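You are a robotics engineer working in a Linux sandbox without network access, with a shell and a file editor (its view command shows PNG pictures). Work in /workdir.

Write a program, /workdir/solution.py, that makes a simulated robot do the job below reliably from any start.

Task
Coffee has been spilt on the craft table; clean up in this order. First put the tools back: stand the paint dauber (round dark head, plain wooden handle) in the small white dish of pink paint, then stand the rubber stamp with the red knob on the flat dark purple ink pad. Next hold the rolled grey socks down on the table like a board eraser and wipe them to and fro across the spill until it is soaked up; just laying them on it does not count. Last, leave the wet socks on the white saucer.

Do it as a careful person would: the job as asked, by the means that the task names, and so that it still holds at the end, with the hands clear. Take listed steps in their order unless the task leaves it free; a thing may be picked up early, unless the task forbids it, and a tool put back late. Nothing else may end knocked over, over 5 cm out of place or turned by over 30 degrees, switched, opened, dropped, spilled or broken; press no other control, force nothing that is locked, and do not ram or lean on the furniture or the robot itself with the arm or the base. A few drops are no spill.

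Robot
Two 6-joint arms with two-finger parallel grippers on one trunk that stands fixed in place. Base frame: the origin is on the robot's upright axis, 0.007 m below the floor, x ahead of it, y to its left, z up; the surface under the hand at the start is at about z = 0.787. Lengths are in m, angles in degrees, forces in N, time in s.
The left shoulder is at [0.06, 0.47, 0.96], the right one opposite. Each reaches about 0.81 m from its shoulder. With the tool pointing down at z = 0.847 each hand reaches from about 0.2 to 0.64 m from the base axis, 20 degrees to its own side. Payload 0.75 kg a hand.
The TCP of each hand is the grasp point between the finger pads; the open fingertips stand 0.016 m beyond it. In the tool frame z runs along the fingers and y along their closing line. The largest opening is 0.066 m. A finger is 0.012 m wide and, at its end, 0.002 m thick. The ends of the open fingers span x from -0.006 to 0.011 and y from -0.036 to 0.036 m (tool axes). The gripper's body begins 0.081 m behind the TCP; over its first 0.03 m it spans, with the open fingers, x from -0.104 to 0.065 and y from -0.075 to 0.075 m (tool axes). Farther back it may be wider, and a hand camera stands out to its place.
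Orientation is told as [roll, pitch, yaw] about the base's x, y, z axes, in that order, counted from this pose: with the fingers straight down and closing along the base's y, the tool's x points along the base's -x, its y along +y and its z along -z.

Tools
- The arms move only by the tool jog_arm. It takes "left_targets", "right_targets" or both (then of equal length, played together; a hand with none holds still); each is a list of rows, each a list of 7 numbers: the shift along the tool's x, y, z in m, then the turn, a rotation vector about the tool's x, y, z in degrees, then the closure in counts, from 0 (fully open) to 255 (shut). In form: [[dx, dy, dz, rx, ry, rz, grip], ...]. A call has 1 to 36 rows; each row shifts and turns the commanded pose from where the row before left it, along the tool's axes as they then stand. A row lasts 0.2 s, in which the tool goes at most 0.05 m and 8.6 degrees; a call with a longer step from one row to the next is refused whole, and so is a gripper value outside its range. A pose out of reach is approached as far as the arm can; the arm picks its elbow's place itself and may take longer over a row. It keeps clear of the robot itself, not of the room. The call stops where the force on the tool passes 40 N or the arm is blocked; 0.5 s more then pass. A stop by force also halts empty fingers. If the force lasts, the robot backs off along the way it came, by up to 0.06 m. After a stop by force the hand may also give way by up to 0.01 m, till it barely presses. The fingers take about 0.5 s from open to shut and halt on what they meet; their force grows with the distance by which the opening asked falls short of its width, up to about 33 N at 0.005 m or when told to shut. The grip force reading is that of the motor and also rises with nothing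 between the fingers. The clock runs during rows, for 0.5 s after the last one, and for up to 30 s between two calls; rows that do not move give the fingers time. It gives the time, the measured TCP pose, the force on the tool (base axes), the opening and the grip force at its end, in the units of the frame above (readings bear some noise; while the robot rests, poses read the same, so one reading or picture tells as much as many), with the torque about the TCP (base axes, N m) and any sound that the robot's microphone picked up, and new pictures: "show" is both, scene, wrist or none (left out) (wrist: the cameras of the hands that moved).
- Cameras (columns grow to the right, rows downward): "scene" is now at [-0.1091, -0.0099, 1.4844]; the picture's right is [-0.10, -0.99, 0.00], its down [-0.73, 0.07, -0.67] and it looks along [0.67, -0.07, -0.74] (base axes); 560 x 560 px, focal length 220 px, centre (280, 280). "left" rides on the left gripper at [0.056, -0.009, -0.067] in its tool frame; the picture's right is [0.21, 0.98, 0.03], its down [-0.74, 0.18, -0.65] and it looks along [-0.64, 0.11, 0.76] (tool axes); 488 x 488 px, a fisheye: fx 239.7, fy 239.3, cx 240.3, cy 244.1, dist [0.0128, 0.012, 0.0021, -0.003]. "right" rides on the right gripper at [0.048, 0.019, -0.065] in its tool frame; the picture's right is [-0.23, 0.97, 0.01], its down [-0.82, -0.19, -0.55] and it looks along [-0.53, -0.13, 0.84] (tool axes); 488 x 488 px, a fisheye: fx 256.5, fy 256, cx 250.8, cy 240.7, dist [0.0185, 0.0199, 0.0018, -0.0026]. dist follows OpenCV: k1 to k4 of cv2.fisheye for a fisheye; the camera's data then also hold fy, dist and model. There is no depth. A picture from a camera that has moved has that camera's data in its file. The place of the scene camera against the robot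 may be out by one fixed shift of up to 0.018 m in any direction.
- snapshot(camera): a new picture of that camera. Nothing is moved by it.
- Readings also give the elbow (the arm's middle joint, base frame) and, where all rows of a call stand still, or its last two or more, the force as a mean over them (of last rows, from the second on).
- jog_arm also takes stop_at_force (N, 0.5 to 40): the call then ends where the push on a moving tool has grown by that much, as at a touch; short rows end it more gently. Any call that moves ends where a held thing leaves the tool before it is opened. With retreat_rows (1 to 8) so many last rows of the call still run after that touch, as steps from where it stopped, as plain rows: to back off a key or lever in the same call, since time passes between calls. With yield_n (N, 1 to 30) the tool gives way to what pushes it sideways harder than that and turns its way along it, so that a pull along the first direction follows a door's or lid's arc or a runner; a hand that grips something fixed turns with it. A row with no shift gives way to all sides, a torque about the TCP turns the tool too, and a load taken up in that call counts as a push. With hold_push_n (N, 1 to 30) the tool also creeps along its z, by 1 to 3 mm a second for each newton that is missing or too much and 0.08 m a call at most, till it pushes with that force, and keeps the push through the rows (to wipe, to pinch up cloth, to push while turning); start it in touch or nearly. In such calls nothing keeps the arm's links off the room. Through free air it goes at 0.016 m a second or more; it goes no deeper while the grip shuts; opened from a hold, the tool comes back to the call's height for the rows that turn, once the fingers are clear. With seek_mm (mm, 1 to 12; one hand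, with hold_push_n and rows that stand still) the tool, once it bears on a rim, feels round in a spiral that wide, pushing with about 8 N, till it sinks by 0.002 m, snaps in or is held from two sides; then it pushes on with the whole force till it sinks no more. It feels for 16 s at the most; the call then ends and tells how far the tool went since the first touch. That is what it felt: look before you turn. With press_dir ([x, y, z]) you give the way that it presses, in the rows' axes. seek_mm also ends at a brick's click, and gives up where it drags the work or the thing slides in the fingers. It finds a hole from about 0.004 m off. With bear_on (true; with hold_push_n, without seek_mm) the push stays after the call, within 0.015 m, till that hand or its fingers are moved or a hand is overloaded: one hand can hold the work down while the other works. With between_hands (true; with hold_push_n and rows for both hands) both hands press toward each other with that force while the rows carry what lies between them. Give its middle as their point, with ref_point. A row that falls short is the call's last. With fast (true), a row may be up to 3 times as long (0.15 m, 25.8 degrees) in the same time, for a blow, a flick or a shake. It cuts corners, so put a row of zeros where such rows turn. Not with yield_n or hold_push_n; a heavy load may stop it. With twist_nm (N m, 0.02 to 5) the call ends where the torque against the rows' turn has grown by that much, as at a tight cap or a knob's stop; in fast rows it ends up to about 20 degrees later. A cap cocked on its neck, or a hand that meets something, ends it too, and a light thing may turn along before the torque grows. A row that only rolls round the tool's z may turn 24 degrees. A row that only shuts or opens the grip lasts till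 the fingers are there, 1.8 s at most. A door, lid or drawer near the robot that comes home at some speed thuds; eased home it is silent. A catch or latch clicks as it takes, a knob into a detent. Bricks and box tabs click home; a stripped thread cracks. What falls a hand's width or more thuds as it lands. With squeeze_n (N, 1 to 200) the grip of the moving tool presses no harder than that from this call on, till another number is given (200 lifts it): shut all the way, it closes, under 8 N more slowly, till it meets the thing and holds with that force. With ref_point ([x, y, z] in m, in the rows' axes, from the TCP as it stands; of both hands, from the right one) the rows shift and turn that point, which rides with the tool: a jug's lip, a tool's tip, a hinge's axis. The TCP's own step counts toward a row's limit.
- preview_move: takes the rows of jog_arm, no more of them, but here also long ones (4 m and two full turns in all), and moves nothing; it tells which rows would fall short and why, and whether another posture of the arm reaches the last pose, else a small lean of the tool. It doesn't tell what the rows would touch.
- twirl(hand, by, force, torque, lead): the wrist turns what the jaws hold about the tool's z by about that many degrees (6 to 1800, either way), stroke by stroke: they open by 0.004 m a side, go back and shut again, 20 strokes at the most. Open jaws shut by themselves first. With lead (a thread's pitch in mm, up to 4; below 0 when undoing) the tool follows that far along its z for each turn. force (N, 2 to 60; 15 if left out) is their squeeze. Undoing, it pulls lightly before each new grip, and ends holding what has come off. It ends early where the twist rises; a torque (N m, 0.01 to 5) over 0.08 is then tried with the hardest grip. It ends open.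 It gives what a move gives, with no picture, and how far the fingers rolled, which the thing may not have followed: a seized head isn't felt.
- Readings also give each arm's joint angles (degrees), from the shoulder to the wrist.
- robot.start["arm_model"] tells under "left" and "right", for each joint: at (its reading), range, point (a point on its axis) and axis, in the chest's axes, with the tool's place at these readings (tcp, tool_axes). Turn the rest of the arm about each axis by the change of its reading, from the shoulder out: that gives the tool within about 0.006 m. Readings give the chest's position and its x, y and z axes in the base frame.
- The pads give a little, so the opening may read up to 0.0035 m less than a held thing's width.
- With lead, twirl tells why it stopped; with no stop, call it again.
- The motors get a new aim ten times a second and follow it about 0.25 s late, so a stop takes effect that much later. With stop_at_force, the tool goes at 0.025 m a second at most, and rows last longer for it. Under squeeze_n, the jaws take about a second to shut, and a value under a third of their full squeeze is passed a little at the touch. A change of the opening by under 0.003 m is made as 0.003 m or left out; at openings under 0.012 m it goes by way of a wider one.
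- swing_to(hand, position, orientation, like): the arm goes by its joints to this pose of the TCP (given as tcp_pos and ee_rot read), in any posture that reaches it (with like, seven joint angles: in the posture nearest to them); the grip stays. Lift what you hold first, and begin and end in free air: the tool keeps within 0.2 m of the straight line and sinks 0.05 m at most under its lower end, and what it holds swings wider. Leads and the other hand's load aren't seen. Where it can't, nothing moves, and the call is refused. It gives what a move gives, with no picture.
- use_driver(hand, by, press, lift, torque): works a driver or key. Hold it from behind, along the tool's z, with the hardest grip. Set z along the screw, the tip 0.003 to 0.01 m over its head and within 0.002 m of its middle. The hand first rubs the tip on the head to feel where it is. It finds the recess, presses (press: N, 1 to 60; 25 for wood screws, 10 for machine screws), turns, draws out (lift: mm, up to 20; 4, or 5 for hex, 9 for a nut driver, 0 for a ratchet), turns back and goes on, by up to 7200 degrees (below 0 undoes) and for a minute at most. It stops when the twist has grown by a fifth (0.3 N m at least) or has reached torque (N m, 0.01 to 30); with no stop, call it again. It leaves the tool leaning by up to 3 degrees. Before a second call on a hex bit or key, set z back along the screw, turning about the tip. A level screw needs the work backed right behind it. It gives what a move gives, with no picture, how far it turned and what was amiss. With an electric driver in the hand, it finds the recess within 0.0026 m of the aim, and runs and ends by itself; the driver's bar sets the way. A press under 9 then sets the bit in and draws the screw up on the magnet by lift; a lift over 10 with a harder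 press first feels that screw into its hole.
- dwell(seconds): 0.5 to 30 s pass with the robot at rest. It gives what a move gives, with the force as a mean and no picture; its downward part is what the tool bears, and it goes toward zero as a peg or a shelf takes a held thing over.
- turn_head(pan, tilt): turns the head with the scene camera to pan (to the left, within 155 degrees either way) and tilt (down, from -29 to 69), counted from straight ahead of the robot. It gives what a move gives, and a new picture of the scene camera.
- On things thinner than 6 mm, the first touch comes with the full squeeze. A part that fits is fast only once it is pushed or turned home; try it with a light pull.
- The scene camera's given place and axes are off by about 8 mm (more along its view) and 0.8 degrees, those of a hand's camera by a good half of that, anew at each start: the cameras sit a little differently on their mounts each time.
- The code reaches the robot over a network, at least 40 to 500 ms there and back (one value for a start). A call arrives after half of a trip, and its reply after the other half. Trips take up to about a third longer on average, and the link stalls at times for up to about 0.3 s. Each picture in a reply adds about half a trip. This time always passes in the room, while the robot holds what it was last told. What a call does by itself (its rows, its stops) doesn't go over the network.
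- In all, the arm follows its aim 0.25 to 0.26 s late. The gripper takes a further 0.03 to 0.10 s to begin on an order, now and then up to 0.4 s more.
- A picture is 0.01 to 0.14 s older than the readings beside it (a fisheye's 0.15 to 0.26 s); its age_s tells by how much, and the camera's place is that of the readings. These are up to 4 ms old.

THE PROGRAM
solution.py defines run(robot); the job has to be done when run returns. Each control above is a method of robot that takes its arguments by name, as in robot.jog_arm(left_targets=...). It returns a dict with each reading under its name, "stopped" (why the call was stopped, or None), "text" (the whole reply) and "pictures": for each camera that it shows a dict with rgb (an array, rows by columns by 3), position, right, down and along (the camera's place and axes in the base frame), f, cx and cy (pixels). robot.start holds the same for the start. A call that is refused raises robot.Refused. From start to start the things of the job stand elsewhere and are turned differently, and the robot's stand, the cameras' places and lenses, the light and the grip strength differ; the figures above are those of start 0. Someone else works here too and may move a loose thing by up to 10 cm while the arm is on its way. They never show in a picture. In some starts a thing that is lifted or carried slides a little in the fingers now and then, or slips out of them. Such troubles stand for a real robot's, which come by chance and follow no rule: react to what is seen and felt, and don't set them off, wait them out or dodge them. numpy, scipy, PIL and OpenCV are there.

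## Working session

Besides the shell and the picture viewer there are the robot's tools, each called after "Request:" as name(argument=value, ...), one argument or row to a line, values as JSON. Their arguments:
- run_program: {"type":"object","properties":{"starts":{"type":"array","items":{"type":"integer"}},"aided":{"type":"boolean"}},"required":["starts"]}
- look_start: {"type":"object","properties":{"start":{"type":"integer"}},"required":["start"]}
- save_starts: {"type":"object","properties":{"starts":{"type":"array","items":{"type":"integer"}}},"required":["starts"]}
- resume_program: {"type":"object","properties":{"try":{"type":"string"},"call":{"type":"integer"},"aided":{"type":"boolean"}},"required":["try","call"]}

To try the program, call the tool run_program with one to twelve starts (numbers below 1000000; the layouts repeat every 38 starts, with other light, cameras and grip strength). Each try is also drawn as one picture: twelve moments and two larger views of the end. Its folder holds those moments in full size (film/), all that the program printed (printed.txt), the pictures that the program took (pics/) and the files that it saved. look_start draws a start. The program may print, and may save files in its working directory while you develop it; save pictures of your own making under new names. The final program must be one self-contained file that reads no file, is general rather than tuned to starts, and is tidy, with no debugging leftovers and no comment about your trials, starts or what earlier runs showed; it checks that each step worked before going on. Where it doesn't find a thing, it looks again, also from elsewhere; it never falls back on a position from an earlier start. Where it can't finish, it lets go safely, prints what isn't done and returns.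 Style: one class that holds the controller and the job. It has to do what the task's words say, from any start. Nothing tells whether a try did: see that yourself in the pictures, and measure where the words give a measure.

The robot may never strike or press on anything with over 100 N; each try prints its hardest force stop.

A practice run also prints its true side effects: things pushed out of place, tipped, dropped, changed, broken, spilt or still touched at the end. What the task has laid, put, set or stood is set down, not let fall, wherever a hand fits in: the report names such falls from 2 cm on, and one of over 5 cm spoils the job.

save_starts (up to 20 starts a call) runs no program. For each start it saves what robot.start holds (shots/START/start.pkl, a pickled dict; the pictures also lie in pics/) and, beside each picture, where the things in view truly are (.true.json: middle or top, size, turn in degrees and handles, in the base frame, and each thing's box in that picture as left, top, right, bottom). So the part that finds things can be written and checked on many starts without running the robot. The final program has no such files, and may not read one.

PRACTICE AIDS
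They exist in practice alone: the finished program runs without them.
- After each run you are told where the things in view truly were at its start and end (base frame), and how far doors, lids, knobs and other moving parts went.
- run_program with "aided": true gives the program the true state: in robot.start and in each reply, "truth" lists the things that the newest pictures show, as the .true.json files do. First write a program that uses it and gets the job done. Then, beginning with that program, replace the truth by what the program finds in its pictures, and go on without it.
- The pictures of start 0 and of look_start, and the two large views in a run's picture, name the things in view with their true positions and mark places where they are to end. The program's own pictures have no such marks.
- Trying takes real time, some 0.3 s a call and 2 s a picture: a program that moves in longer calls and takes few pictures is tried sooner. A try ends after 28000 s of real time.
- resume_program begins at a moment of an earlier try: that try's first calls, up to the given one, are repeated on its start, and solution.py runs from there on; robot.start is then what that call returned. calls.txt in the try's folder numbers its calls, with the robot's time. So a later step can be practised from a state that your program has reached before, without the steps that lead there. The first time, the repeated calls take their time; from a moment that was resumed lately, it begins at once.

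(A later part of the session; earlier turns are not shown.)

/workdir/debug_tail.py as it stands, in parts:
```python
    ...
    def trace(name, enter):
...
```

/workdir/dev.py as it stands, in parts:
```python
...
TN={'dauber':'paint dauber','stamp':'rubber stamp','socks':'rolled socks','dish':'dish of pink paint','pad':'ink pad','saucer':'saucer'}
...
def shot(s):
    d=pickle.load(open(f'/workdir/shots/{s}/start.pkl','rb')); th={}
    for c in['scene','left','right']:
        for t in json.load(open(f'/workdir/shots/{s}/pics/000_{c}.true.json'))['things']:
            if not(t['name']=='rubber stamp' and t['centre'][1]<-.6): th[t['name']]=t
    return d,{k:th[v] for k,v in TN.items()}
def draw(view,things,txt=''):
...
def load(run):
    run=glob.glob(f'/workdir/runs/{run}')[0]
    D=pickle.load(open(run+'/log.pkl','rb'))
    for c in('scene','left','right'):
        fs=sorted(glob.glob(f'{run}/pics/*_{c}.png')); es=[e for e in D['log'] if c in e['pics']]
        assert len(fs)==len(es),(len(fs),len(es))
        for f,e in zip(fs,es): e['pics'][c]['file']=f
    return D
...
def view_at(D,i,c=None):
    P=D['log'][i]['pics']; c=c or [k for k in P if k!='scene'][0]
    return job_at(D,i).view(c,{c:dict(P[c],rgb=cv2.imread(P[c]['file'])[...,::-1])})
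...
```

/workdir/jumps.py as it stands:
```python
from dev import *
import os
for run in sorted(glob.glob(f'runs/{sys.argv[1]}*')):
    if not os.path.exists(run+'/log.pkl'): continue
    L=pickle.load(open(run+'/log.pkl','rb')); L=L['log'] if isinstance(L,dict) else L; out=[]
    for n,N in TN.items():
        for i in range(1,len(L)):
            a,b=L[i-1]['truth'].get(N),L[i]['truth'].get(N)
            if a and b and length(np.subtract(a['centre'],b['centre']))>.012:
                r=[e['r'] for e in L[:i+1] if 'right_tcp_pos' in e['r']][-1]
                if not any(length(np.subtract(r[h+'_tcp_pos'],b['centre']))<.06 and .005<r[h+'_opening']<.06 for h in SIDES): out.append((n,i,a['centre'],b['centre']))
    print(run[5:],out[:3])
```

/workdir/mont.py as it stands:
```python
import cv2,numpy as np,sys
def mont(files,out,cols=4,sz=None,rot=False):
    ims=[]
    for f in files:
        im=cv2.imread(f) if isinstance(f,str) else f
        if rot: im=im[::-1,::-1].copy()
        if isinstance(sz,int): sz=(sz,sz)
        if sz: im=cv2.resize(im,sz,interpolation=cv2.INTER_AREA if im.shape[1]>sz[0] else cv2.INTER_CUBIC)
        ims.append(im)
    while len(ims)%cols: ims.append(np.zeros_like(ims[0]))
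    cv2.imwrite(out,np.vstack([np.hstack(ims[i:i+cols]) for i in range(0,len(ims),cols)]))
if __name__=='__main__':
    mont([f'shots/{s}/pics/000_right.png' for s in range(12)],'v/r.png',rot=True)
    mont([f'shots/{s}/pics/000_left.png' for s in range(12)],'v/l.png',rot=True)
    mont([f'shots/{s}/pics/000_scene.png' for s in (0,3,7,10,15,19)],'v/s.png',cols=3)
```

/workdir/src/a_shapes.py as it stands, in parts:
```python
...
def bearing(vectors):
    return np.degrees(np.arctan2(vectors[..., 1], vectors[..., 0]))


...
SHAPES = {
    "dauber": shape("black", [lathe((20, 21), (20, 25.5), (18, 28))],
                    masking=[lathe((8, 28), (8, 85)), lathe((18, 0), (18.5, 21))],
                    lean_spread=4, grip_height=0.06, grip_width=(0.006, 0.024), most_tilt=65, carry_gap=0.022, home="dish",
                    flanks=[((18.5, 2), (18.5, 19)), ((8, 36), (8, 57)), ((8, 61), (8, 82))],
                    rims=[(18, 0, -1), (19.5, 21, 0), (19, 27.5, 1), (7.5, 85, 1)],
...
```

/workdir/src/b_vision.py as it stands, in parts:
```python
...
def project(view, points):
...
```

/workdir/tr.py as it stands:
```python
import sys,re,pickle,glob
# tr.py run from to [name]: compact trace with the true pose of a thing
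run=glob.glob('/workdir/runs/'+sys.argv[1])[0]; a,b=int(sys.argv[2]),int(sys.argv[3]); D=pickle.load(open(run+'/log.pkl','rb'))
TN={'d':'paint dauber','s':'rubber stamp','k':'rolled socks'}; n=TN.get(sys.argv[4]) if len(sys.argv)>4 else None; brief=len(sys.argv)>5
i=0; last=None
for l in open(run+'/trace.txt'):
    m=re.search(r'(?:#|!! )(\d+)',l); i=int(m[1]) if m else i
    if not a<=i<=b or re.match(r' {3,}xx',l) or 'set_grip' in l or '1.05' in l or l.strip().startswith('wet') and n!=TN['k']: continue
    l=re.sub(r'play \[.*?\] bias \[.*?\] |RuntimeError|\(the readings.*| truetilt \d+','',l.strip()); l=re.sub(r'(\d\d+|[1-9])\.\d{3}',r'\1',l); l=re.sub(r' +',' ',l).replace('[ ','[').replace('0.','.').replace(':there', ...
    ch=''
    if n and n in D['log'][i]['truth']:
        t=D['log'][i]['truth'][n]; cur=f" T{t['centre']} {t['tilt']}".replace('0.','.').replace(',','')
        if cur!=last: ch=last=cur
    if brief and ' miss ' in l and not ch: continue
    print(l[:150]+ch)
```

Request:
run_program(
  starts=[16,17,46,47,49,53,56,88],
  aided=true,
)

```text
start 16: the program ran to its end; ended at 328 s after 116 calls; force stops 0; side effects: none; picture: runs/011_start16/film.png
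truly, at the start (base frame, m): paint dauber middle [0.533, -0.032, 0.822], turned 84.0 degrees; dish of pink paint middle [0.482, 0.092, 0.792], turned -149.0 degrees; rubber stamp middle [0.563, -0.181, 0.816], turned 59.0 degrees; ink pad middle [0.472, 0.209, 0.788], turned 90.0 degrees; rolled socks middle [0.47, -0.2, 0.805], turned 157.0 degrees; saucer middle [0.34, 0.193, 0.79], turned 107.0 degrees; ticket in a laminating pouch middle [0.558, 0.237, 0.78], turned -177.0 degrees; label maker print button middle [0.525, -0.361, 0.819], slid to -0.0 (shut 0.0, open 0.003); label maker clear button middle [0.571, -0.295, 0.819], slid to -0.0 (shut 0.0, open 0.003); label maker n key middle [0.558, -0.356, 0.819], slid to -0.0 (shut 0.0, open 0.003); label maker m key middle [0.548, -0.37, 0.819], slid to -0.0 (shut 0.0, open 0.003); label maker j key middle [0.57, -0.375, 0.819], slid to -0.0 (shut 0.0, open 0.003); badge blank with its print middle [0.524, 0.42, 0.782], turned 157.0 degrees; label maker i key middle [0.582, -0.395, 0.819], slid to -0.0 (shut 0.0, open 0.003); label maker middle [0.607, -0.404, 0.797], turned -125.0 degrees
truly, at the end (base frame, m): paint dauber middle [0.482, 0.095, 0.827], turned 51.0 degrees; dish of pink paint middle [0.482, 0.092, 0.792], turned -149.0 degrees; rubber stamp middle [0.474, 0.216, 0.831], turned -5.0 degrees; ink pad middle [0.474, 0.209, 0.788], turned 90.0 degrees; rolled socks middle [0.34, 0.197, 0.817], turned -161.0 degrees; saucer middle [0.34, 0.193, 0.79], turned 108.0 degrees; plywood door sign middle [0.352, 0.657, 0.786], turned -87.0 degrees; label maker l key middle [0.549, -0.404, 0.819], slid to -0.0 (shut 0.0, open 0.003); label maker p key middle [0.561, -0.424, 0.819], slid to -0.0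 (shut 0.0, open 0.003); badge blank with its print middle [0.524, 0.42, 0.782], turned 157.0 degrees; label maker m key middle [0.548, -0.37, 0.819], slid to -0.0 (shut 0.0, open 0.003); label maker k key middle [0.56, -0.39, 0.819], slid to -0.0 (shut 0.0, open 0.003); label maker o key middle [0.571, -0.409, 0.819], slid to -0.0 (shut 0.0, open 0.003); label maker j key middle [0.57, -0.375, 0.819], slid to -0.0 (shut 0.0, open 0.003); label maker i key middle [0.582, -0.395, 0.819], slid to -0.0 (shut 0.0, open 0.003); badge blank with its print middle [0.559, 0.527, 0.782], turned 174.0 degrees
truly, parts that move: label maker print button slides from 0 (shut) to 3 (open) mm: -0 at the start, -0 to -0 on the way, -0 at the end; label maker clear button slides from 0 (shut) to 3 (open) mm: -0 at the start, -0 to -0 on the way, -0 at the end; label maker n key slides from 0 (shut) to 3 (open) mm: -0 at the start, -0 to -0 on the way, -0 at the end; label maker m key slides from 0 (shut) to 3 (open) mm: -0 at the start, -0 to -0 on the way, -0 at the end; label maker j key slides from 0 (shut) to 3 (open) mm: -0 at the start, -0 to -0 on the way, -0 at the end; label maker i key slides from 0 (shut) to 3 (open) mm: -0 at the start, -0 to -0 on the way, -0 at the end; label maker z key slides from 0 (shut) to 3 (open) mm: -0 at the start, -0 to -0 on the way, -0 at the end; label maker x key slides from 0 (shut) to 3 (open) mm: -0 at the start, -0 to -0 on the way, -0 at the end
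Done.

start 17: the program ran to its end; ended at 283 s after 129 calls; force stops 0; side effects: none; picture: runs/011_start17/film.png
truly, at the start (base frame, m): paint dauber middle [0.537, -0.086, 0.829], turned -164.0 degrees; dish of pink paint middle [0.594, 0.065, 0.799], turned -45.0 degrees; rubber stamp middle [0.549, -0.154, 0.822], turned -38.0 degrees; ink pad middle [0.466, 0.22, 0.794], turned 97.0 degrees; rolled socks middle [0.344, -0.3, 0.811], turned -103.0 degrees; saucer middle [0.341, 0.178, 0.796], turned 172.0 degrees; label maker z key middle [0.528, -0.276, 0.825], slid to -0.0 (shut 0.0, open 0.003); label maker a key middle [0.542, -0.258, 0.825], slid to -0.0 (shut 0.0, open 0.003); label maker q key middle [0.556, -0.24, 0.825], slid to -0.0 (shut 0.0, open 0.003); label maker x key middle [0.537, -0.292, 0.825], slid to -0.0 (shut 0.0, open 0.003); label maker s key middle [0.551, -0.274, 0.825], slid to -0.0 (shut 0.0, open 0.003); label maker clear button middle [0.523, -0.317, 0.825], slid to -0.0 (shut 0.0, open 0.003); label maker w key middle [0.565, -0.256, 0.825], slid to -0.0 (shut 0.0, open 0.003); label maker c key middle [0.545, -0.308, 0.825], slid to -0.0 (shut 0.0, open 0.003); label maker d key middle [0.559, -0.29, 0.825], slid to -0.0 (shut 0.0, open 0.003); label maker e key middle [0.573, -0.272, 0.825], slid to -0.0 (shut 0.0, open 0.003)
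truly, at the end (base frame, m): paint dauber middle [0.593, 0.071, 0.834], turned -173.0 degrees; dish of pink paint middle [0.594, 0.065, 0.799], turned -45.0 degrees; rubber stamp middle [0.472, 0.223, 0.837], turned 39.0 degrees; ink pad middle [0.466, 0.22, 0.794], turned 97.0 degrees; rolled socks middle [0.337, 0.184, 0.822], turned 51.0 degrees; saucer middle [0.341, 0.179, 0.796], turned 172.0 degrees; plywood door sign middle [0.343, 0.662, 0.792], turned -85.0 degrees; badge blank with its print middle [0.534, 0.447, 0.789], turned 143.0 degrees; label maker print button middle [0.562, -0.387, 0.825], slid to -0.0 (shut 0.0, open 0.003); coaster with a transfer middle [0.506, 0.637, 0.788], turned -82.0 degrees; badge blank with its print middle [0.56, 0.369, 0.789], turned 169.0 degrees; label maker l key middle [0.612, -0.384, 0.825], slid to -0.0 (shut 0.0, open 0.003); badge blank with its print middle [0.597, 0.547, 0.789], turned 175.0 degrees; gift card middle [0.469, -0.712, 0.787], turned -87.0 degrees; label maker p key middle [0.634, -0.382, 0.825], slid to -0.0 (shut 0.0, open 0.003); label maker middle [0.636, -0.331, 0.804], turned -61.0 degrees
truly, parts that move: label maker z key slides from 0 (shut) to 3 (open) mm: -0 at the start, -0 to -0 on the way, -0 at the end; label maker a key slides from 0 (shut) to 3 (open) mm: -0 at the start, -0 to -0 on the way, -0 at the end; label maker q key slides from 0 (shut) to 3 (open) mm: -0 at the start, -0 to -0 on the way, -0 at the end; label maker x key slides from 0 (shut) to 3 (open) mm: -0 at the start, -0 to -0 on the way, -0 at the end; label maker s key slides from 0 (shut) to 3 (open) mm: -0 at the start, -0 to -0 on the way, -0 at the end; label maker clear button slides from 0 (shut)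 to 3 (open) mm: -0 at the start, -0 to -0 on the way, -0 at the end; label maker w key slides from 0 (shut) to 3 (open) mm: -0 at the start, -0 to -0 on the way, -0 at the end; label maker c key slides from 0 (shut) to 3 (open) mm: -0 at the start, -0 to -0 on the way, -0 at the end
Done.

start 46: the program ran to its end; ended at 312 s after 128 calls; force stops 0; side effects: none; picture: runs/011_start46/film.png
truly, at the start (base frame, m): paint dauber middle [0.537, -0.087, 0.824], turned 172.0 degrees; dish of pink paint middle [0.469, 0.026, 0.794], turned 156.0 degrees; rubber stamp middle [0.439, -0.227, 0.818], turned 79.0 degrees; ink pad middle [0.466, 0.151, 0.789], turned 75.0 degrees; rolled socks middle [0.264, -0.301, 0.807], turned -157.0 degrees; saucer middle [0.328, 0.158, 0.791], turned -17.0 degrees; gift card middle [0.312, -0.768, 0.782], turned -97.0 degrees; ticket in a laminating pouch middle [0.577, 0.162, 0.782], turned 175.0 degrees; yarn ball middle [0.491, -0.663, 0.817], turned 20.0 degrees; rubber stamp middle [0.465, -0.862, 0.818], turned -95.0 degrees; gift card middle [0.298, -0.928, 0.782], turned -92.0 degrees; knitting mill yarn guide middle [0.616, -0.787, 0.964], slid to 0.0 (shut 0.0, open 0.014); badge blank with its print middle [0.599, 0.277, 0.784], turned 79.0 degrees; label maker clear button middle [0.458, -0.44, 0.82], slid to -0.0 (shut 0.0, open 0.003); badge blank with its print middle [0.624, 0.362, 0.784], turned 115.0 degrees; label maker x key middle [0.468, -0.414, 0.82], slid to -0.0 (shut 0.0, open 0.003)
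truly, at the end (base frame, m): paint dauber middle [0.469, 0.032, 0.83], turned 168.0 degrees; dish of pink paint middle [0.47, 0.03, 0.794], turned 158.0 degrees; rubber stamp middle [0.468, 0.149, 0.833], turned 78.0 degrees; ink pad middle [0.466, 0.151, 0.789], turned 76.0 degrees; rolled socks middle [0.355, 0.204, 0.819], turned -134.0 degrees; saucer middle [0.354, 0.202, 0.791], turned -17.0 degrees; label maker clear button middle [0.458, -0.44, 0.82], slid to -0.0 (shut 0.0, open 0.003); label maker x key middle [0.468, -0.414, 0.82], slid to -0.0 (shut 0.0, open 0.003); label maker c key middle [0.479, -0.428, 0.82], slid to -0.0 (shut 0.0, open 0.003); label maker v key middle [0.49, -0.442, 0.82], slid to -0.0 (shut 0.0, open 0.003); label maker b key middle [0.501, -0.456, 0.82], slid to -0.0 (shut 0.0, open 0.003); label maker d key middle [0.49, -0.408, 0.82], slid to -0.0 (shut 0.0, open 0.003); label maker f key middle [0.501, -0.422, 0.82], slid to -0.0 (shut 0.0, open 0.003); label maker print button middle [0.508, -0.503, 0.82], slid to -0.0 (shut 0.0, open 0.003); label maker n key middle [0.513, -0.47, 0.82], slid to -0.0 (shut 0.0, open 0.003); label maker g key middle [0.512, -0.436, 0.82], slid to -0.0 (shut 0.0, open 0.003)
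truly, parts that move: knitting mill yarn guide slides from 0 (shut) to 14 (open) mm: 0 at the start, 0 to 0 on the way, 0 at the end; label maker clear button slides from 0 (shut) to 3 (open) mm: -0 at the start, -0 to -0 on the way, -0 at the end; label maker x key slides from 0 (shut) to 3 (open) mm: -0 at the start, -0 to -0 on the way, -0 at the end; label maker z key slides from 0 (shut) to 3 (open) mm: -0 at the start, -0 to -0 on the way, -0 at the end; label maker a key slides from 0 (shut) to 3 (open) mm: -0 at the start, -0 to -0 on the way, -0 at the end; label maker s key slides from 0 (shut) to 3 (open) mm: -0 at the start, -0 to -0 on the way, -0 at the end; label maker q key slides from 0 (shut) to 3 (open) mm: -0 at the start, -0 to -0 on the way, -0 at the end; label maker w key slides from 0 (shut) to 3 (open) mm: -0 at the start, -0 to -0 on the way, -0 at the end
Done.

start 47: the program ran to its end; ended at 395 s after 170 calls; force stops 0; side effects: none; picture: runs/011_start47/film.png
truly, at the start (base frame, m): paint dauber middle [0.554, -0.045, 0.813], turned 180.0 degrees; dish of pink paint middle [0.527, 0.047, 0.782], turned 112.0 degrees; rubber stamp middle [0.602, -0.097, 0.806], turned -148.0 degrees; ink pad middle [0.479, 0.18, 0.778], turned 100.0 degrees; rolled socks middle [0.496, -0.356, 0.795], turned 7.0 degrees; saucer middle [0.329, 0.277, 0.78], turned 176.0 degrees; ticket in a laminating pouch middle [0.574, 0.217, 0.771], turned -176.0 degrees; badge blank with its print middle [0.533, 0.324, 0.773], turned 144.0 degrees; label maker clear button middle [0.582, -0.304, 0.809], slid to -0.0 (shut 0.0, open 0.003); label maker print button middle [0.594, -0.383, 0.809], slid to -0.0 (shut 0.0,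 open 0.003)
truly, at the end (base frame, m): paint dauber middle [0.531, 0.052, 0.818], turned -160.0 degrees; dish of pink paint middle [0.527, 0.047, 0.782], turned 112.0 degrees; rubber stamp middle [0.485, 0.182, 0.821], turned -107.0 degrees; ink pad middle [0.48, 0.179, 0.778], turned 100.0 degrees; rolled socks middle [0.334, 0.28, 0.807], turned 66.0 degrees; saucer middle [0.33, 0.278, 0.78], turned 175.0 degrees; plywood door sign middle [0.36, 0.634, 0.776], turned -86.0 degrees; badge blank with its print middle [0.557, 0.439, 0.773], turned 164.0 degrees; coaster with a transfer middle [0.522, 0.605, 0.772], turned -83.0 degrees; badge blank with its print middle [0.533, 0.324, 0.773], turned 144.0 degrees; label maker print button middle [0.594, -0.383, 0.809], slid to -0.0 (shut 0.0, open 0.003); label maker m key middle [0.617, -0.375, 0.809], slid to -0.0 (shut 0.0, open 0.003); label maker n key middle [0.615, -0.357, 0.809], slid to -0.0 (shut 0.0, open 0.003); badge blank with its print middle [0.611, 0.51, 0.773], turned 167.0 degrees; yarn ball middle [0.615, -0.612, 0.805], turned 29.0 degrees; coaster with a transfer middle [0.515, 0.709, 0.772], turned -90.0 degrees
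truly, parts that move: label maker clear button slides from 0 (shut) to 3 (open) mm: -0 at the start, -0 to -0 on the way, -0 at the end; label maker print button slides from 0 (shut) to 3 (open) mm: -0 at the start, -0 to -0 on the way, -0 at the end; label maker z key slides from 0 (shut) to 3 (open) mm: -0 at the start, -0 to -0 on the way, -0 at the end; label maker a key slides from 0 (shut) to 3 (open) mm: -0 at the start, -0 to -0 on the way, -0 at the end; label maker q key slides from 0 (shut) to 3 (open) mm: -0 at the start, -0 to -0 on the way, -0 at the end; label maker x key slides from 0 (shut) to 3 (open) mm: -0 at the start, -0 to -0 on the way, -0 at the end; label maker s key slides from 0 (shut) to 3 (open) mm: -0 at the start, -0 to -0 on the way, -0 at the end; label maker w key slides from 0 (shut) to 3 (open) mm: -0 at the start, -0 to -0 on the way, -0 at the end
dauber: the hand's camera does not show the dauber where it was expected
dauber: the hand's camera does not show the dauber where it was expected
Done.

start 49: the program ran to its end; ended at 382 s after 157 calls; force stops 1, the hardest at 40 N; side effects: none; picture: runs/011_start49/film.png
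truly, at the start (base frame, m): paint dauber middle [0.48, -0.084, 0.818], turned 101.0 degrees; dish of pink paint middle [0.548, 0.104, 0.788], turned 128.0 degrees; rubber stamp middle [0.543, -0.001, 0.811], turned -39.0 degrees; ink pad middle [0.498, 0.262, 0.783], turned 95.0 degrees; rolled socks middle [0.429, -0.324, 0.8], turned 7.0 degrees; saucer middle [0.35, 0.23, 0.785], turned -80.0 degrees; label maker z key middle [0.512, -0.219, 0.814], slid to -0.0 (shut 0.0, open 0.003); label maker clear button middle [0.5, -0.258, 0.814], slid to -0.0 (shut 0.0, open 0.003); label maker a key middle [0.529, -0.203, 0.814], slid to -0.0 (shut 0.0, open 0.003); label maker x key middle [0.518, -0.236, 0.814], slid to -0.0 (shut 0.0, open 0.003); label maker s key middle [0.535, -0.22, 0.814], slid to -0.0 (shut 0.0, open 0.003); label maker q key middle [0.546, -0.188, 0.814], slid to -0.0 (shut 0.0, open 0.003); label maker c key middle [0.524, -0.253, 0.814], slid to -0.0 (shut 0.0, open 0.003); label maker w key middle [0.552, -0.205, 0.814], slid to -0.0 (shut 0.0, open 0.003); label maker d key middle [0.541, -0.237, 0.814], slid to -0.0 (shut 0.0, open 0.003); label maker v key middle [0.53, -0.27, 0.814], slid to -0.0 (shut 0.0, open 0.003)
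truly, at the end (base frame, m): paint dauber middle [0.551, 0.099, 0.823], turned 161.0 degrees; dish of pink paint middle [0.548, 0.104, 0.788], turned 128.0 degrees; rubber stamp middle [0.504, 0.263, 0.827], turned 10.0 degrees; ink pad middle [0.499, 0.261, 0.783], turned 96.0 degrees; rolled socks middle [0.346, 0.233, 0.81], turned 48.0 degrees; saucer middle [0.35, 0.23, 0.785], turned -80.0 degrees; yarn ball middle [0.516, -0.549, 0.81], turned 22.0 degrees; gift card middle [0.339, -0.658, 0.776], turned -96.0 degrees; badge blank with its print middle [0.567, 0.505, 0.778], turned 98.0 degrees; plywood door sign middle [0.427, 0.719, 0.781], turned -94.0 degrees; label maker p key middle [0.599, -0.341, 0.814], slid to -0.0 (shut 0.0, open 0.003); knitting mill yarn guide middle [0.644, -0.67, 0.957], slid to 0.0 (shut 0.0, open 0.014); rubber stamp middle [0.494, -0.748, 0.811], turned -94.0 degrees; label maker middle [0.609, -0.292, 0.793], turned -71.0 degrees; coaster with a transfer middle [0.585, 0.669, 0.777], turned -91.0 degrees; ticket in a laminating pouch middle [0.585, 0.279, 0.776], turned 177.0 degrees
truly, parts that move: label maker z key slides from 0 (shut) to 3 (open) mm: -0 at the start, -0 to -0 on the way, -0 at the end; label maker clear button slides from 0 (shut) to 3 (open) mm: -0 at the start, -0 to -0 on the way, -0 at the end; label maker a key slides from 0 (shut) to 3 (open) mm: -0 at the start, -0 to -0 on the way, -0 at the end; label maker x key slides from 0 (shut) to 3 (open) mm: -0 at the start, -0 to -0 on the way, -0 at the end; label maker s key slides from 0 (shut) to 3 (open) mm: -0 at the start, -0 to -0 on the way, -0 at the end; label maker q key slides from 0 (shut) to 3 (open) mm: -0 at the start, -0 to -0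 on the way, -0 at the end; label maker c key slides from 0 (shut) to 3 (open) mm: -0 at the start, -0 to -0 on the way, -0 at the end; label maker w key slides from 0 (shut) to 3 (open) mm: -0 at the start, -0 to -0 on the way, -0 at the end
socks: stopped in row 6 (right hand): the force on the tool passed its limit at 40 N (the readings are from after the stop); the commanded pose is now the measured one
Done.

start 53: the program ran to its end; ended at 255 s after 100 calls; force stops 0; side effects: none; picture: runs/011_start53/film.png
truly, at the start (base frame, m): paint dauber middle [0.53, -0.077, 0.814], turned -141.0 degrees; dish of pink paint middle [0.571, 0.007, 0.783], turned 0.0 degrees; rubber stamp middle [0.516, -0.264, 0.807], turned -71.0 degrees; ink pad middle [0.384, 0.075, 0.779], turned -133.0 degrees; rolled socks middle [0.432, -0.296, 0.796], turned -121.0 degrees; saucer middle [0.317, 0.262, 0.78], turned 85.0 degrees; ticket in a laminating pouch middle [0.569, 0.173, 0.772], turned -176.0 degrees; badge blank with its print middle [0.514, 0.304, 0.774], turned 79.0 degrees; label maker q key middle [0.547, -0.334, 0.81], slid to -0.0 (shut 0.0, open 0.003); label maker w key middle [0.558, -0.349, 0.81], slid to -0.0 (shut 0.0, open 0.003); label maker power switch middle [0.589, -0.312, 0.813], slid to 0.0 (shut 0.0, open 0.014); label maker e key middle [0.568, -0.363, 0.81], slid to -0.0 (shut 0.0, open 0.003); badge blank with its print middle [0.574, 0.361, 0.774], turned 101.0 degrees; label maker middle [0.636, -0.416, 0.789], turned -55.0 degrees; badge blank with its print middle [0.6, 0.47, 0.774], turned -163.0 degrees; label tape cartridge middle [0.715, -0.383, 0.793], turned -55.0 degrees
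truly, at the end (base frame, m): paint dauber middle [0.57, 0.006, 0.819], turned -173.0 degrees; dish of pink paint middle [0.571, 0.007, 0.783], turned 0.0 degrees; rubber stamp middle [0.387, 0.081, 0.822], turned -52.0 degrees; ink pad middle [0.385, 0.076, 0.779], turned -133.0 degrees; rolled socks middle [0.432, -0.296, 0.796], turned -121.0 degrees; saucer middle [0.317, 0.262, 0.78], turned 85.0 degrees; plywood door sign middle [0.351, 0.587, 0.777], turned -86.0 degrees; label maker clear button middle [0.522, -0.413, 0.81], slid to -0.0 (shut 0.0, open 0.003); label maker c key middle [0.544, -0.402, 0.81], slid to -0.0 (shut 0.0, open 0.003); label maker v key middle [0.554, -0.417, 0.81], slid to -0.0 (shut 0.0, open 0.003); label maker print button middle [0.568, -0.479, 0.81], slid to -0.0 (shut 0.0, open 0.003); label maker b key middle [0.564, -0.432, 0.81], slid to -0.0 (shut 0.0, open 0.003); coaster with a transfer middle [0.514, 0.56, 0.773], turned -83.0 degrees; label maker n key middle [0.575, -0.447, 0.81], slid to -0.0 (shut 0.0, open 0.003); label maker f key middle [0.566, -0.398, 0.81], slid to -0.0 (shut 0.0, open 0.003); label maker g key middle [0.576, -0.412, 0.81], slid to -0.0 (shut 0.0, open 0.003)
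truly, parts that move: label maker q key slides from 0 (shut) to 3 (open) mm: -0 at the start, -0 to -0 on the way, -0 at the end; label maker w key slides from 0 (shut) to 3 (open) mm: -0 at the start, -0 to -0 on the way, -0 at the end; label maker power switch slides from 0 (shut) to 14 (open) mm: 0 at the start, 0 to 0 on the way, 0 at the end; label maker e key slides from 0 (shut) to 3 (open) mm: -0 at the start, -0 to -0 on the way, -0 at the end; label maker a key slides from 0 (shut) to 3 (open) mm: -0 at the start, -0 to -0 on the way, -0 at the end; label maker s key slides from 0 (shut) to 3 (open) mm: -0 at the start, -0 to -0 on the way, -0 at the end; label maker z key slides from 0 (shut) to 3 (open) mm: -0 at the start, -0 to -0 on the way, -0 at the end; label maker d key slides from 0 (shut) to 3 (open) mm: -0 at the start, -0 to -0 on the way, -0 at the end
dauber: the place is further off than planned
dauber: it slipped out of the fingers
socks: the socks may have moved
socks: the socks is no longer where it was
socks: the hand's camera does not show the socks where it was expected
socks: the socks was not found
socks: the socks was not found
Not done: the socks not on the saucer; the coffee not soaked up

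start 56: the program ran to its end; ended at 122 s after 59 calls; force stops 0; side effects: none; picture: runs/011_start56/film.png
truly, at the start (base frame, m): paint dauber middle [0.45, -0.212, 0.817], turned 35.0 degrees; dish of pink paint middle [0.49, 0.026, 0.787], turned -26.0 degrees; rubber stamp middle [0.511, -0.098, 0.81], turned 75.0 degrees; ink pad middle [0.456, 0.157, 0.782], turned 91.0 degrees; rolled socks middle [0.482, -0.43, 0.799], turned 175.0 degrees; saucer middle [0.322, 0.173, 0.784], turned 89.0 degrees; ticket in a laminating pouch middle [0.544, 0.179, 0.775], turned -176.0 degrees; label maker clear button middle [0.571, -0.32, 0.813], slid to -0.0 (shut 0.0, open 0.003); badge blank with its print middle [0.525, 0.326, 0.777], turned 168.0 degrees
truly, at the end (base frame, m): paint dauber middle [0.49, 0.03, 0.822], turned 19.0 degrees; dish of pink paint middle [0.49, 0.026, 0.787], turned -26.0 degrees; rubber stamp middle [0.459, 0.153, 0.826], turned 107.0 degrees; ink pad middle [0.457, 0.156, 0.782], turned 91.0 degrees; rolled socks middle [0.482, -0.43, 0.799], turned 175.0 degrees; saucer middle [0.31, 0.267, 0.784], turned 89.0 degrees; plywood door sign middle [0.33, 0.596, 0.78], turned -86.0 degrees; badge blank with its print middle [0.477, 0.461, 0.777], turned -179.0 degrees; coaster with a transfer middle [0.493, 0.566, 0.776], turned -83.0 degrees; label maker print button middle [0.559, -0.399, 0.813], slid to -0.0 (shut 0.0, open 0.003); label maker m key middle [0.584, -0.398, 0.813], slid to -0.0 (shut 0.0, open 0.003); label maker n key middle [0.586, -0.38, 0.813], slid to -0.0 (shut 0.0, open 0.003); label maker l key middle [0.6, -0.428, 0.813], slid to -0.0 (shut 0.0, open 0.003); badge blank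 with its print middle [0.566, 0.42, 0.777], turned 96.0 degrees; badge blank with its print middle [0.525, 0.326, 0.777], turned 168.0 degrees; label maker k key middle [0.603, -0.41, 0.813], slid to -0.0 (shut 0.0, open 0.003)
truly, parts that move: label maker clear button slides from 0 (shut) to 3 (open) mm: -0 at the start, -0 to -0 on the way, -0 at the end; heat press heat dial turns from 0 (shut) to 120 (open) degrees: 0 at the start, 0 to 0 on the way, 0 at the end; label maker z key slides from 0 (shut) to 3 (open) mm: -0 at the start, -0 to -0 on the way, -0 at the end; label maker x key slides from 0 (shut) to 3 (open) mm: -0 at the start, -0 to -0 on the way, -0 at the end; label maker c key slides from 0 (shut) to 3 (open) mm: -0 at the start, -0 to -0 on the way, -0 at the end; label maker v key slides from 0 (shut) to 3 (open) mm: -0 at the start, -0 to -0 on the way, -0 at the end; label maker s key slides from 0 (shut) to 3 (open) mm: -0 at the start, -0 to -0 on the way, -0 at the end; label maker d key slides from 0 (shut) to 3 (open) mm: -0 at the start, -0 to -0 on the way, -0 at the end
socks: no way was found to reach it or its place
socks: no way was found to reach it or its place
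socks: no way was found to reach it or its place
Not done: the socks not on the saucer; the coffee not soaked up

start 88: the program ran to its end; ended at 280 s after 114 calls; force stops 0; side effects: none; picture: runs/011_start88/film.png
truly, at the start (base frame, m): paint dauber middle [0.533, -0.118, 0.823], turned 65.0 degrees; dish of pink paint middle [0.503, -0.017, 0.793], turned -27.0 degrees; rubber stamp middle [0.444, -0.288, 0.817], turned 178.0 degrees; ink pad middle [0.456, 0.093, 0.788], turned -93.0 degrees; rolled socks middle [0.454, -0.46, 0.806], turned 11.0 degrees; saucer middle [0.326, 0.141, 0.791], turned -104.0 degrees; label maker clear button middle [0.519, -0.387, 0.819], slid to -0.0 (shut 0.0, open 0.003); label maker print button middle [0.527, -0.466, 0.819], slid to -0.0 (shut 0.0, open 0.003); label maker v key middle [0.545, -0.405, 0.819], slid to -0.0 (shut 0.0, open 0.003); label maker c key middle [0.544, -0.387, 0.819], slid to -0.0 (shut 0.0, open 0.003); label maker b key middle [0.547, -0.423, 0.819], slid to -0.0 (shut 0.0, open 0.003); label maker x key middle [0.542, -0.37, 0.819], slid to -0.0 (shut 0.0, open 0.003); label maker n key middle [0.549, -0.441, 0.819], slid to -0.0 (shut 0.0, open 0.003); label maker z key middle [0.54, -0.352, 0.819], slid to -0.0 (shut 0.0, open 0.003); label maker m key middle [0.55, -0.459, 0.819], slid to -0.0 (shut 0.0, open 0.003); label maker f key middle [0.565, -0.395, 0.819], slid to -0.0 (shut 0.0, open 0.003)
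truly, at the end (base frame, m): paint dauber middle [0.502, -0.018, 0.828], turned 57.0 degrees; dish of pink paint middle [0.503, -0.017, 0.793], turned -27.0 degrees; rubber stamp middle [0.463, 0.097, 0.832], turned 150.0 degrees; ink pad middle [0.455, 0.093, 0.788], turned -93.0 degrees; rolled socks middle [0.33, 0.144, 0.817], turned 38.0 degrees; saucer middle [0.327, 0.14, 0.791], turned -105.0 degrees; plywood door sign middle [0.378, 0.565, 0.787], turned -91.0 degrees; label maker print button middle [0.527, -0.466, 0.819], slid to -0.0 (shut 0.0, open 0.003); label maker clear button middle [0.519, -0.387, 0.819], slid to -0.0 (shut 0.0, open 0.003); label maker n key middle [0.549, -0.441, 0.819], slid to -0.0 (shut 0.0, open 0.003); label maker m key middle [0.55, -0.459, 0.819], slid to -0.0 (shut 0.0, open 0.003); label maker b key middle [0.547, -0.423, 0.819], slid to -0.0 (shut 0.0, open 0.003); label maker v key middle [0.545, -0.405, 0.819], slid to -0.0 (shut 0.0, open 0.003); label maker c key middle [0.544, -0.387, 0.819], slid to -0.0 (shut 0.0, open 0.003); label maker j key middle [0.57, -0.448, 0.819], slid to -0.0 (shut 0.0, open 0.003); label maker h key middle [0.569, -0.43, 0.819], slid to -0.0 (shut 0.0, open 0.003)
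truly, parts that move: label maker clear button slides from 0 (shut) to 3 (open) mm: -0 at the start, -0 to -0 on the way, -0 at the end; label maker print button slides from 0 (shut) to 3 (open) mm: -0 at the start, -0 to -0 on the way, -0 at the end; label maker v key slides from 0 (shut) to 3 (open) mm: -0 at the start, -0 to -0 on the way, -0 at the end; label maker c key slides from 0 (shut) to 3 (open) mm: -0 at the start, -0 to -0 on the way, -0 at the end; label maker b key slides from 0 (shut) to 3 (open) mm: -0 at the start, -0 to -0 on the way, -0 at the end; label maker x key slides from 0 (shut) to 3 (open) mm: -0 at the start, -0 to -0 on the way, -0 at the end; label maker n key slides from 0 (shut) to 3 (open) mm: -0 at the start, -0 to -0 on the way, -0 at the end; label maker z key slides from 0 (shut) to 3 (open) mm: -0 at the start, -0 to -0 on the way, -0 at the end
socks: the socks is no longer where it was
socks: the hand was held up on its way
Done.
```

```bash
cd /workdir && python3 summ.py 009; python3 jumps.py 009
```

```text
(no output)
```

```bash
cd /workdir && python3 summ.py 011 | cut -c1-210; python3 jumps.py 011 | grep -v "\[\]"; cat > t14.py <<'E'
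from dev import *
import re
ims=[]
for run in ('011_start53','011_start56','011_start88','011_start47'):
    D=load(run); T=open(f'runs/{run}/trace.txt').read(); n='dauber' if '47' in run else 'socks'
    i=3 if n=='dauber' else int(re.search(r'#(\d+) t\S+ > pick socks',T)[1]); m=[m for m in D['maps'] if m[0]==i and len(m)>2][0]
    v=view_at(D,i,'scene'); x,y=project(v,np.array(D['log'][i]['truth'][TN[n]]['centre'])).astype(int)
    ims.append(draw(v,[m[5][n]])[y-60:y+60,x-60:x+60]); print(run,m[5][n].foot,m[5][n].match,bearing(m[5][n].axes[:,0]))
    ks=[int(re.findall(r'#(\d+)',T[:m.start()])[-1]) for m in re.finditer('xx sight',T)][:3]
    ims+=[draw(view_at(D,k),[],run+f' {k}') for k in ks]
mont(ims,'v/a.png',4,360)
E
python3 t14.py
```

```text
011_start16 t327.4 picks da st st so so wet [1, 1, 1] Fmax 33 lowhand {'soc': 0.83} lowscene {} gone [] off [3, 7, 4] pushed {}
011_start17 t282.6 picks da da st st so so wet [0, 0, 0] Fmax 33 lowhand {} lowscene {} gone [] off [6, 6, 6] pushed {}
011_start46 t311.1 picks da st st so so wet [13, 0, 0, 0] Fmax 28 lowhand {'soc': 0.83} lowscene {} gone [] off [2, 2, 2] pushed {'dish of pink paint': 4, 'saucer': 51}
011_start47 t395.3 picks da st st so da da da da so wet [0, 0, 0, 0, 0, 0, 0] Fmax 28 lowhand {'dau': 0.82} lowscene {'dis': 0.63} gone ['dau'] off [6, 5, 4] pushed {}
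     xx pick ("the hand's camera does not show the dauber where it was expected")
     xx pick ("the hand's camera does not show the dauber where it was expected")
011_start49 t381.4 picks da st so so so wet [87, 22, 13, 13, 0, 0] Fmax 33 lowhand {'soc': 0.8} lowscene {} gone [] off [5, 5, 5] pushed {}
     !! 46 jog_arm stopped in row 6 (right hand): the force on the tool passed its limit at 40 N  []
     xx pick ('stopped in row 6 (right hand): the force on the tool passed its limit at 40 N ')
011_start53 t254.6 picks da da da st so so so so so wet [] Fmax 32 lowhand {'soc': 0.84} lowscene {} gone ['soc'] off [1, 5, 569] pushed {}
     xx deliver ('the place is further off than planned')
     !! 30 jog_arm stopped in row 9 (left hand): the held thing left the tool []
     xx deliver ('it slipped out of the fingers')
     xx pick ('the socks may have moved')
     xx pick ('the socks is no longer where it was')
     xx pick ("the hand's camera does not show the socks where it was expected")
     ... 8
011_start56 tNone picks da st st so so so wet [] Fmax 27 lowhand {} lowscene {'dis': 0.66} gone ['dau', 'dau'] off [4, 3, 717] pushed {'saucer': 94}
     xx pick LookupError('no way was found to reach it or its place')
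     xx pick LookupError('no way was found to reach it or its place')
     xx pick LookupError('no way was found to reach it or its place')
011_start88 t279.7 picks da st so so so so wet [0, 0, 0] Fmax 28 lowhand {'soc': 0.81} lowscene {} gone [] off [1, 8, 4] pushed {}
     xx pick ('the socks is no longer where it was')
     xx pick ('the hand was held up on its way')
011_start17 [('stamp', 49, [0.477, 0.097, 0.84], [0.474, 0.09, 0.822])]
011_start46 [('saucer', 36, [0.328, 0.158, 0.791], [0.354, 0.202, 0.791])]
011_start53 [('dauber', 30, [0.477, 0.044, 0.833], [0.515, 0.045, 0.814])]
011_start56 [('saucer', 36, [0.322, 0.173, 0.784], [0.31, 0.267, 0.784])]
011_start88 [('socks', 43, [0.458, -0.459, 0.803], [0.428, -0.447, 0.805]), ('socks', 47, [0.428, -0.447, 0.806], [0.446, -0.446, 0.801]), ('socks', 48, [0.446, -0.446, 0.801], [0.427, -0.443, 0.803])]
011_start53 [0.577 0.446 0.781] 0.9090909090909091 131.48886679290578
011_start56 [0.745 0.496 0.781] 0.8351648351648352 106.5668287244087
011_start88 [ 0.471 -0.482  0.78 ] 0.8752475247524752 90.26793098124371
011_start47 [ 0.558 -0.039  0.78 ] 0.9387755102040817 -6.710989292104349
```

View /workdir/v/a.png

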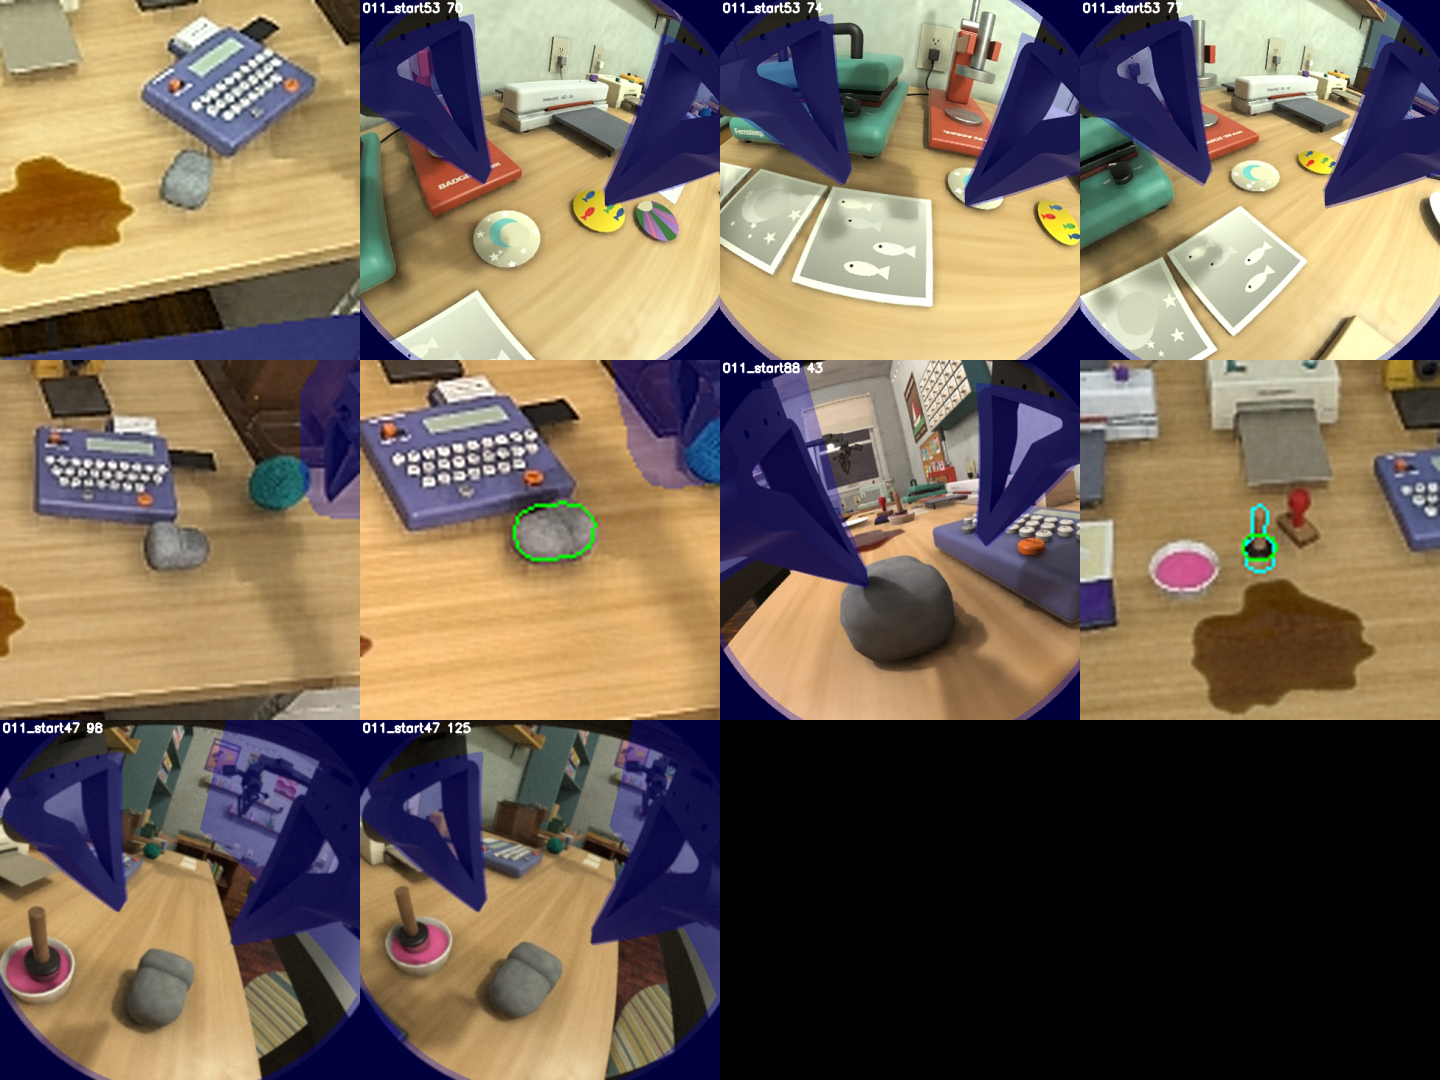

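```bash
cd /workdir && python3 tr.py 011_start88 40 53 k | grep -v "scene\|^wet\|survey\|^<" | cut -c1-120; echo; python3 tr.py 011_start49 43 52 k | grep -v "scene\|^wet\|survey\|^<" | cut -c1-120; echo; python3 tr.py 011_start17 44 50 s | grep -v "scene" | cut -c1-120; python3 - <<'E'
from dev import *
import os
A=np.array([[*shot(int(s))[1][n]['centre'][:2]] for s in os.listdir('shots') for n in SHAPES]).reshape(-1,6,2)
for k,n in enumerate(SHAPES): print(n,A[:,k].min(0),A[:,k].max(0))
D=load('011_start17')
for i in range(44,49): print(D['log'][i]['r']['right_ft_force'],D['log'][i]['r']['right_tcp_pos'])
E
```

```text
#40 t87.8 > pick socks
#40 plan_pick = (right [.457 -.478 .814 90 35. ])
#41 r to [.457 -.514 .894 90 35. ] miss [-5.1 2.6 1. ] F5 op .066
#41 sight = <socks [.459 -.447 .775] m.83 v1.00 lean 0 yaw -24 err [5. 13. -6.]>
#42 r to [.472 -.452 .846 156 35. ] miss [1.1 -.7 .9] F24 op .066 T[.458 -.459 .803] 0
#42 sight_again = <socks [.449 -.46 .778] m.90 v.99 lean 0 yaw -92 err [-9. -1. .]>
#43 r to [.449 -.473 .849 87 35. ] miss [.7 2.6 .8] F15 op .066 T[.428 -.447 .805] 0
xx pick ('the socks is no longer where it was')
#45 t108.6 > pick socks
#45 plan_pick = (right [.428 -.433 .808 89 35. ])
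#46 r to [.428 -.47 .888 89 35. ] miss [-1.1 1.4 -.5] F8 op .066
#46 sight = <socks [.429 -.435 .769] m.81 v1.00 lean 0 yaw -7 err [1. 12. -12.]>
#47 r to [.442 -.437 .84 172 35. ] miss [-1. -1.4 2.1] F26 op .066 T[.446 -.446 .801] 0
#47 sight_again = <socks [.438 -.45 .774] m.90 v1.00 lean 0 yaw 88 err [-8. -4. -2.]>
#48 r to [.438 -.463 .845 87 35. ] miss [1.3 2.9 .6] F14 op .066 T[.427 -.443 .803] 0
#48 sight_again = <socks [.421 -.431 .772] m.90 v.98 lean 0 yaw 172 err [-6. 12. -6.]>
#49 r to [.434 -.433 .843 172 35. ] miss [-.3 -1.2 -.7] F25 op .066 T[.442 -.445 .801] 0
#49 sight_again = <socks [.436 -.448 .776] m.89 v1.00 lean 0 yaw -96 err [-6. -3. -.]>
#50 r to [.435 -.462 .847 83.85 35. ] miss [2.4 -.7 .9] F13 op .066 T[.434 -.476 .806] 4
#50 sight_again = <socks [.43 -.474 .78 ] m.88 v1.00 lean 0 yaw -155 err [-4. 2. 1.]>
#51 r to [.434 -.472 .811 24 35. ] miss [14.3 4.9 22. ] F18 op .066 T[.429 -.492 .799] 0
#51 sight_again = <socks [.408 -.487 .776] m.94 v.94 lean 1 yaw -170 err [-21. 5. 2.]>
xx pick ('the hand was held up on its way')

#43 r to [.439 -.333 .838 109 2. ] miss [-.6 .4 .4] F11 op .0661 T[.429 -.324 .8] 0
#43 sight_again = <socks [.431 -.329 .772] m.81 v1.00 lean 0 yaw 82 err [2. -5. -3.]>
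#44 r to [.43 -.336 .842 82 2. ] miss [1.6 .7 2.3] F17 op .0661
#44 sight_again = <socks [.434 -.327 .772] m.85 v1.00 lean 1 yaw 112 err [5. -3. -3.]>
#45 r to [.437 -.334 .842 111 2. ] miss [-1.9 .9 -2.8] F16 op .0661
#45 sight_again = <socks [.431 -.326 .77 ] m.80 v1.00 lean 1 yaw 107 err [2. -2. -5.]>
!! 46 jog_arm stopped in row 6 (right hand): the force on the tool passed its limit at 40 N  T[.429 -.323 .793] 0
xx pick ('stopped in row 6 (right hand): the force on the tool passed its limit at 40 N 
#48 t131.9 > pick socks
#48 plan_pick = (right [.436 -.322 .798 95 2. ])
#49 r to [.438 -.344 .878 95 2. ] miss [1.9 -1.1 -2.7] F7 op .0661
#49 sight = <socks [.436 -.326 .768] m.81 v1.00 lean 0 yaw 110 err [6. -2. -7.]>
#50 r to [.438 -.333 .838 109 2. ] miss [-.5 -.9 -.5] F13 op .0661
#50 sight_again = <socks [.432 -.324 .769] m.80 v1.00 lean 0 yaw 100 err [2. -. -6.]>
#51 r to [.434 -.331 .839 10.37 2. ] miss [.2 .5 1.8] F17 op .0661 T[.429 -.324 .8] 0
#51 sight_again = <socks [.433 -.326 .771] m.84 v1.00 lean 1 yaw 111 err [4. -2. -4.]>
#52 r to [.431 -.322 .801 111 2. ] miss [-1.6 -.4 -2.3] F14 op .0661 T[.432 -.323 .8] 0
#52 sight_again = <socks [.433 -.322 .77 ] m.91 v.88 lean 1 yaw 159 err [1. 1. -5.]>

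#44 r to [.475 .102 .86 52 41] miss [3.8 1.4 3.7] F32 op .0244 T[.479 .1 .85] 3
#44 held <stamp [.475 .099 .813] m.00 v.00 lean 2 yaw 39 err [-4. -1. 1.]> tilt 44 [.039 -. .034]
#44 t103.6 > lower_to_touch right [.475 .099 .839 52 44]
#45 r to [.475 .099 .853 52 44] miss [-2.5 -3.2 -8.7] F33 op .0244 T[.473 .091 .83] 4
#46 r to [.475 .099 .849 52 44] miss [-.6 .2 .1] F23 op .0244 T[.476 .095 .835] 5
#47 r to [.475 .099 .845 52 44] miss [.2 1.4 5.5] F18 op .0244 T[.476 .096 .836] 6
#48 r to [.475 .1 .85 52 44] miss [.6 1.2 4. ] F27 op .0244 T[.477 .097 .84] 6
#48 t108.0 > let_go
#50 r to [.452 .071 .925 52 44] miss [1.6 3.5 6.2] F27 op .066 T[.474 .09 .822] 0
#50 t112.0 > survey
dauber [ 0.44  -0.336] [ 0.634 -0.003]
stamp [ 0.408 -0.407] [0.602 0.006]
socks [ 0.241 -0.655] [ 0.498 -0.185]
dish [ 0.469 -0.223] [0.594 0.128]
pad [ 0.384 -0.076] [0.518 0.262]
saucer [0.291 0.011] [0.379 0.324]
[-18.9, -25.5, 0.3] [0.4788, 0.1037, 0.8641]
[19.2, 26.4, -6.7] [0.4726, 0.0953, 0.8439]
[-12.7, -18.8, 2.0] [0.4745, 0.0987, 0.8487]
[-9.8, -14.0, 4.0] [0.4753, 0.0999, 0.8501]
[-15.3, -22.7, 1.5] [0.4759, 0.1011, 0.8541]
```

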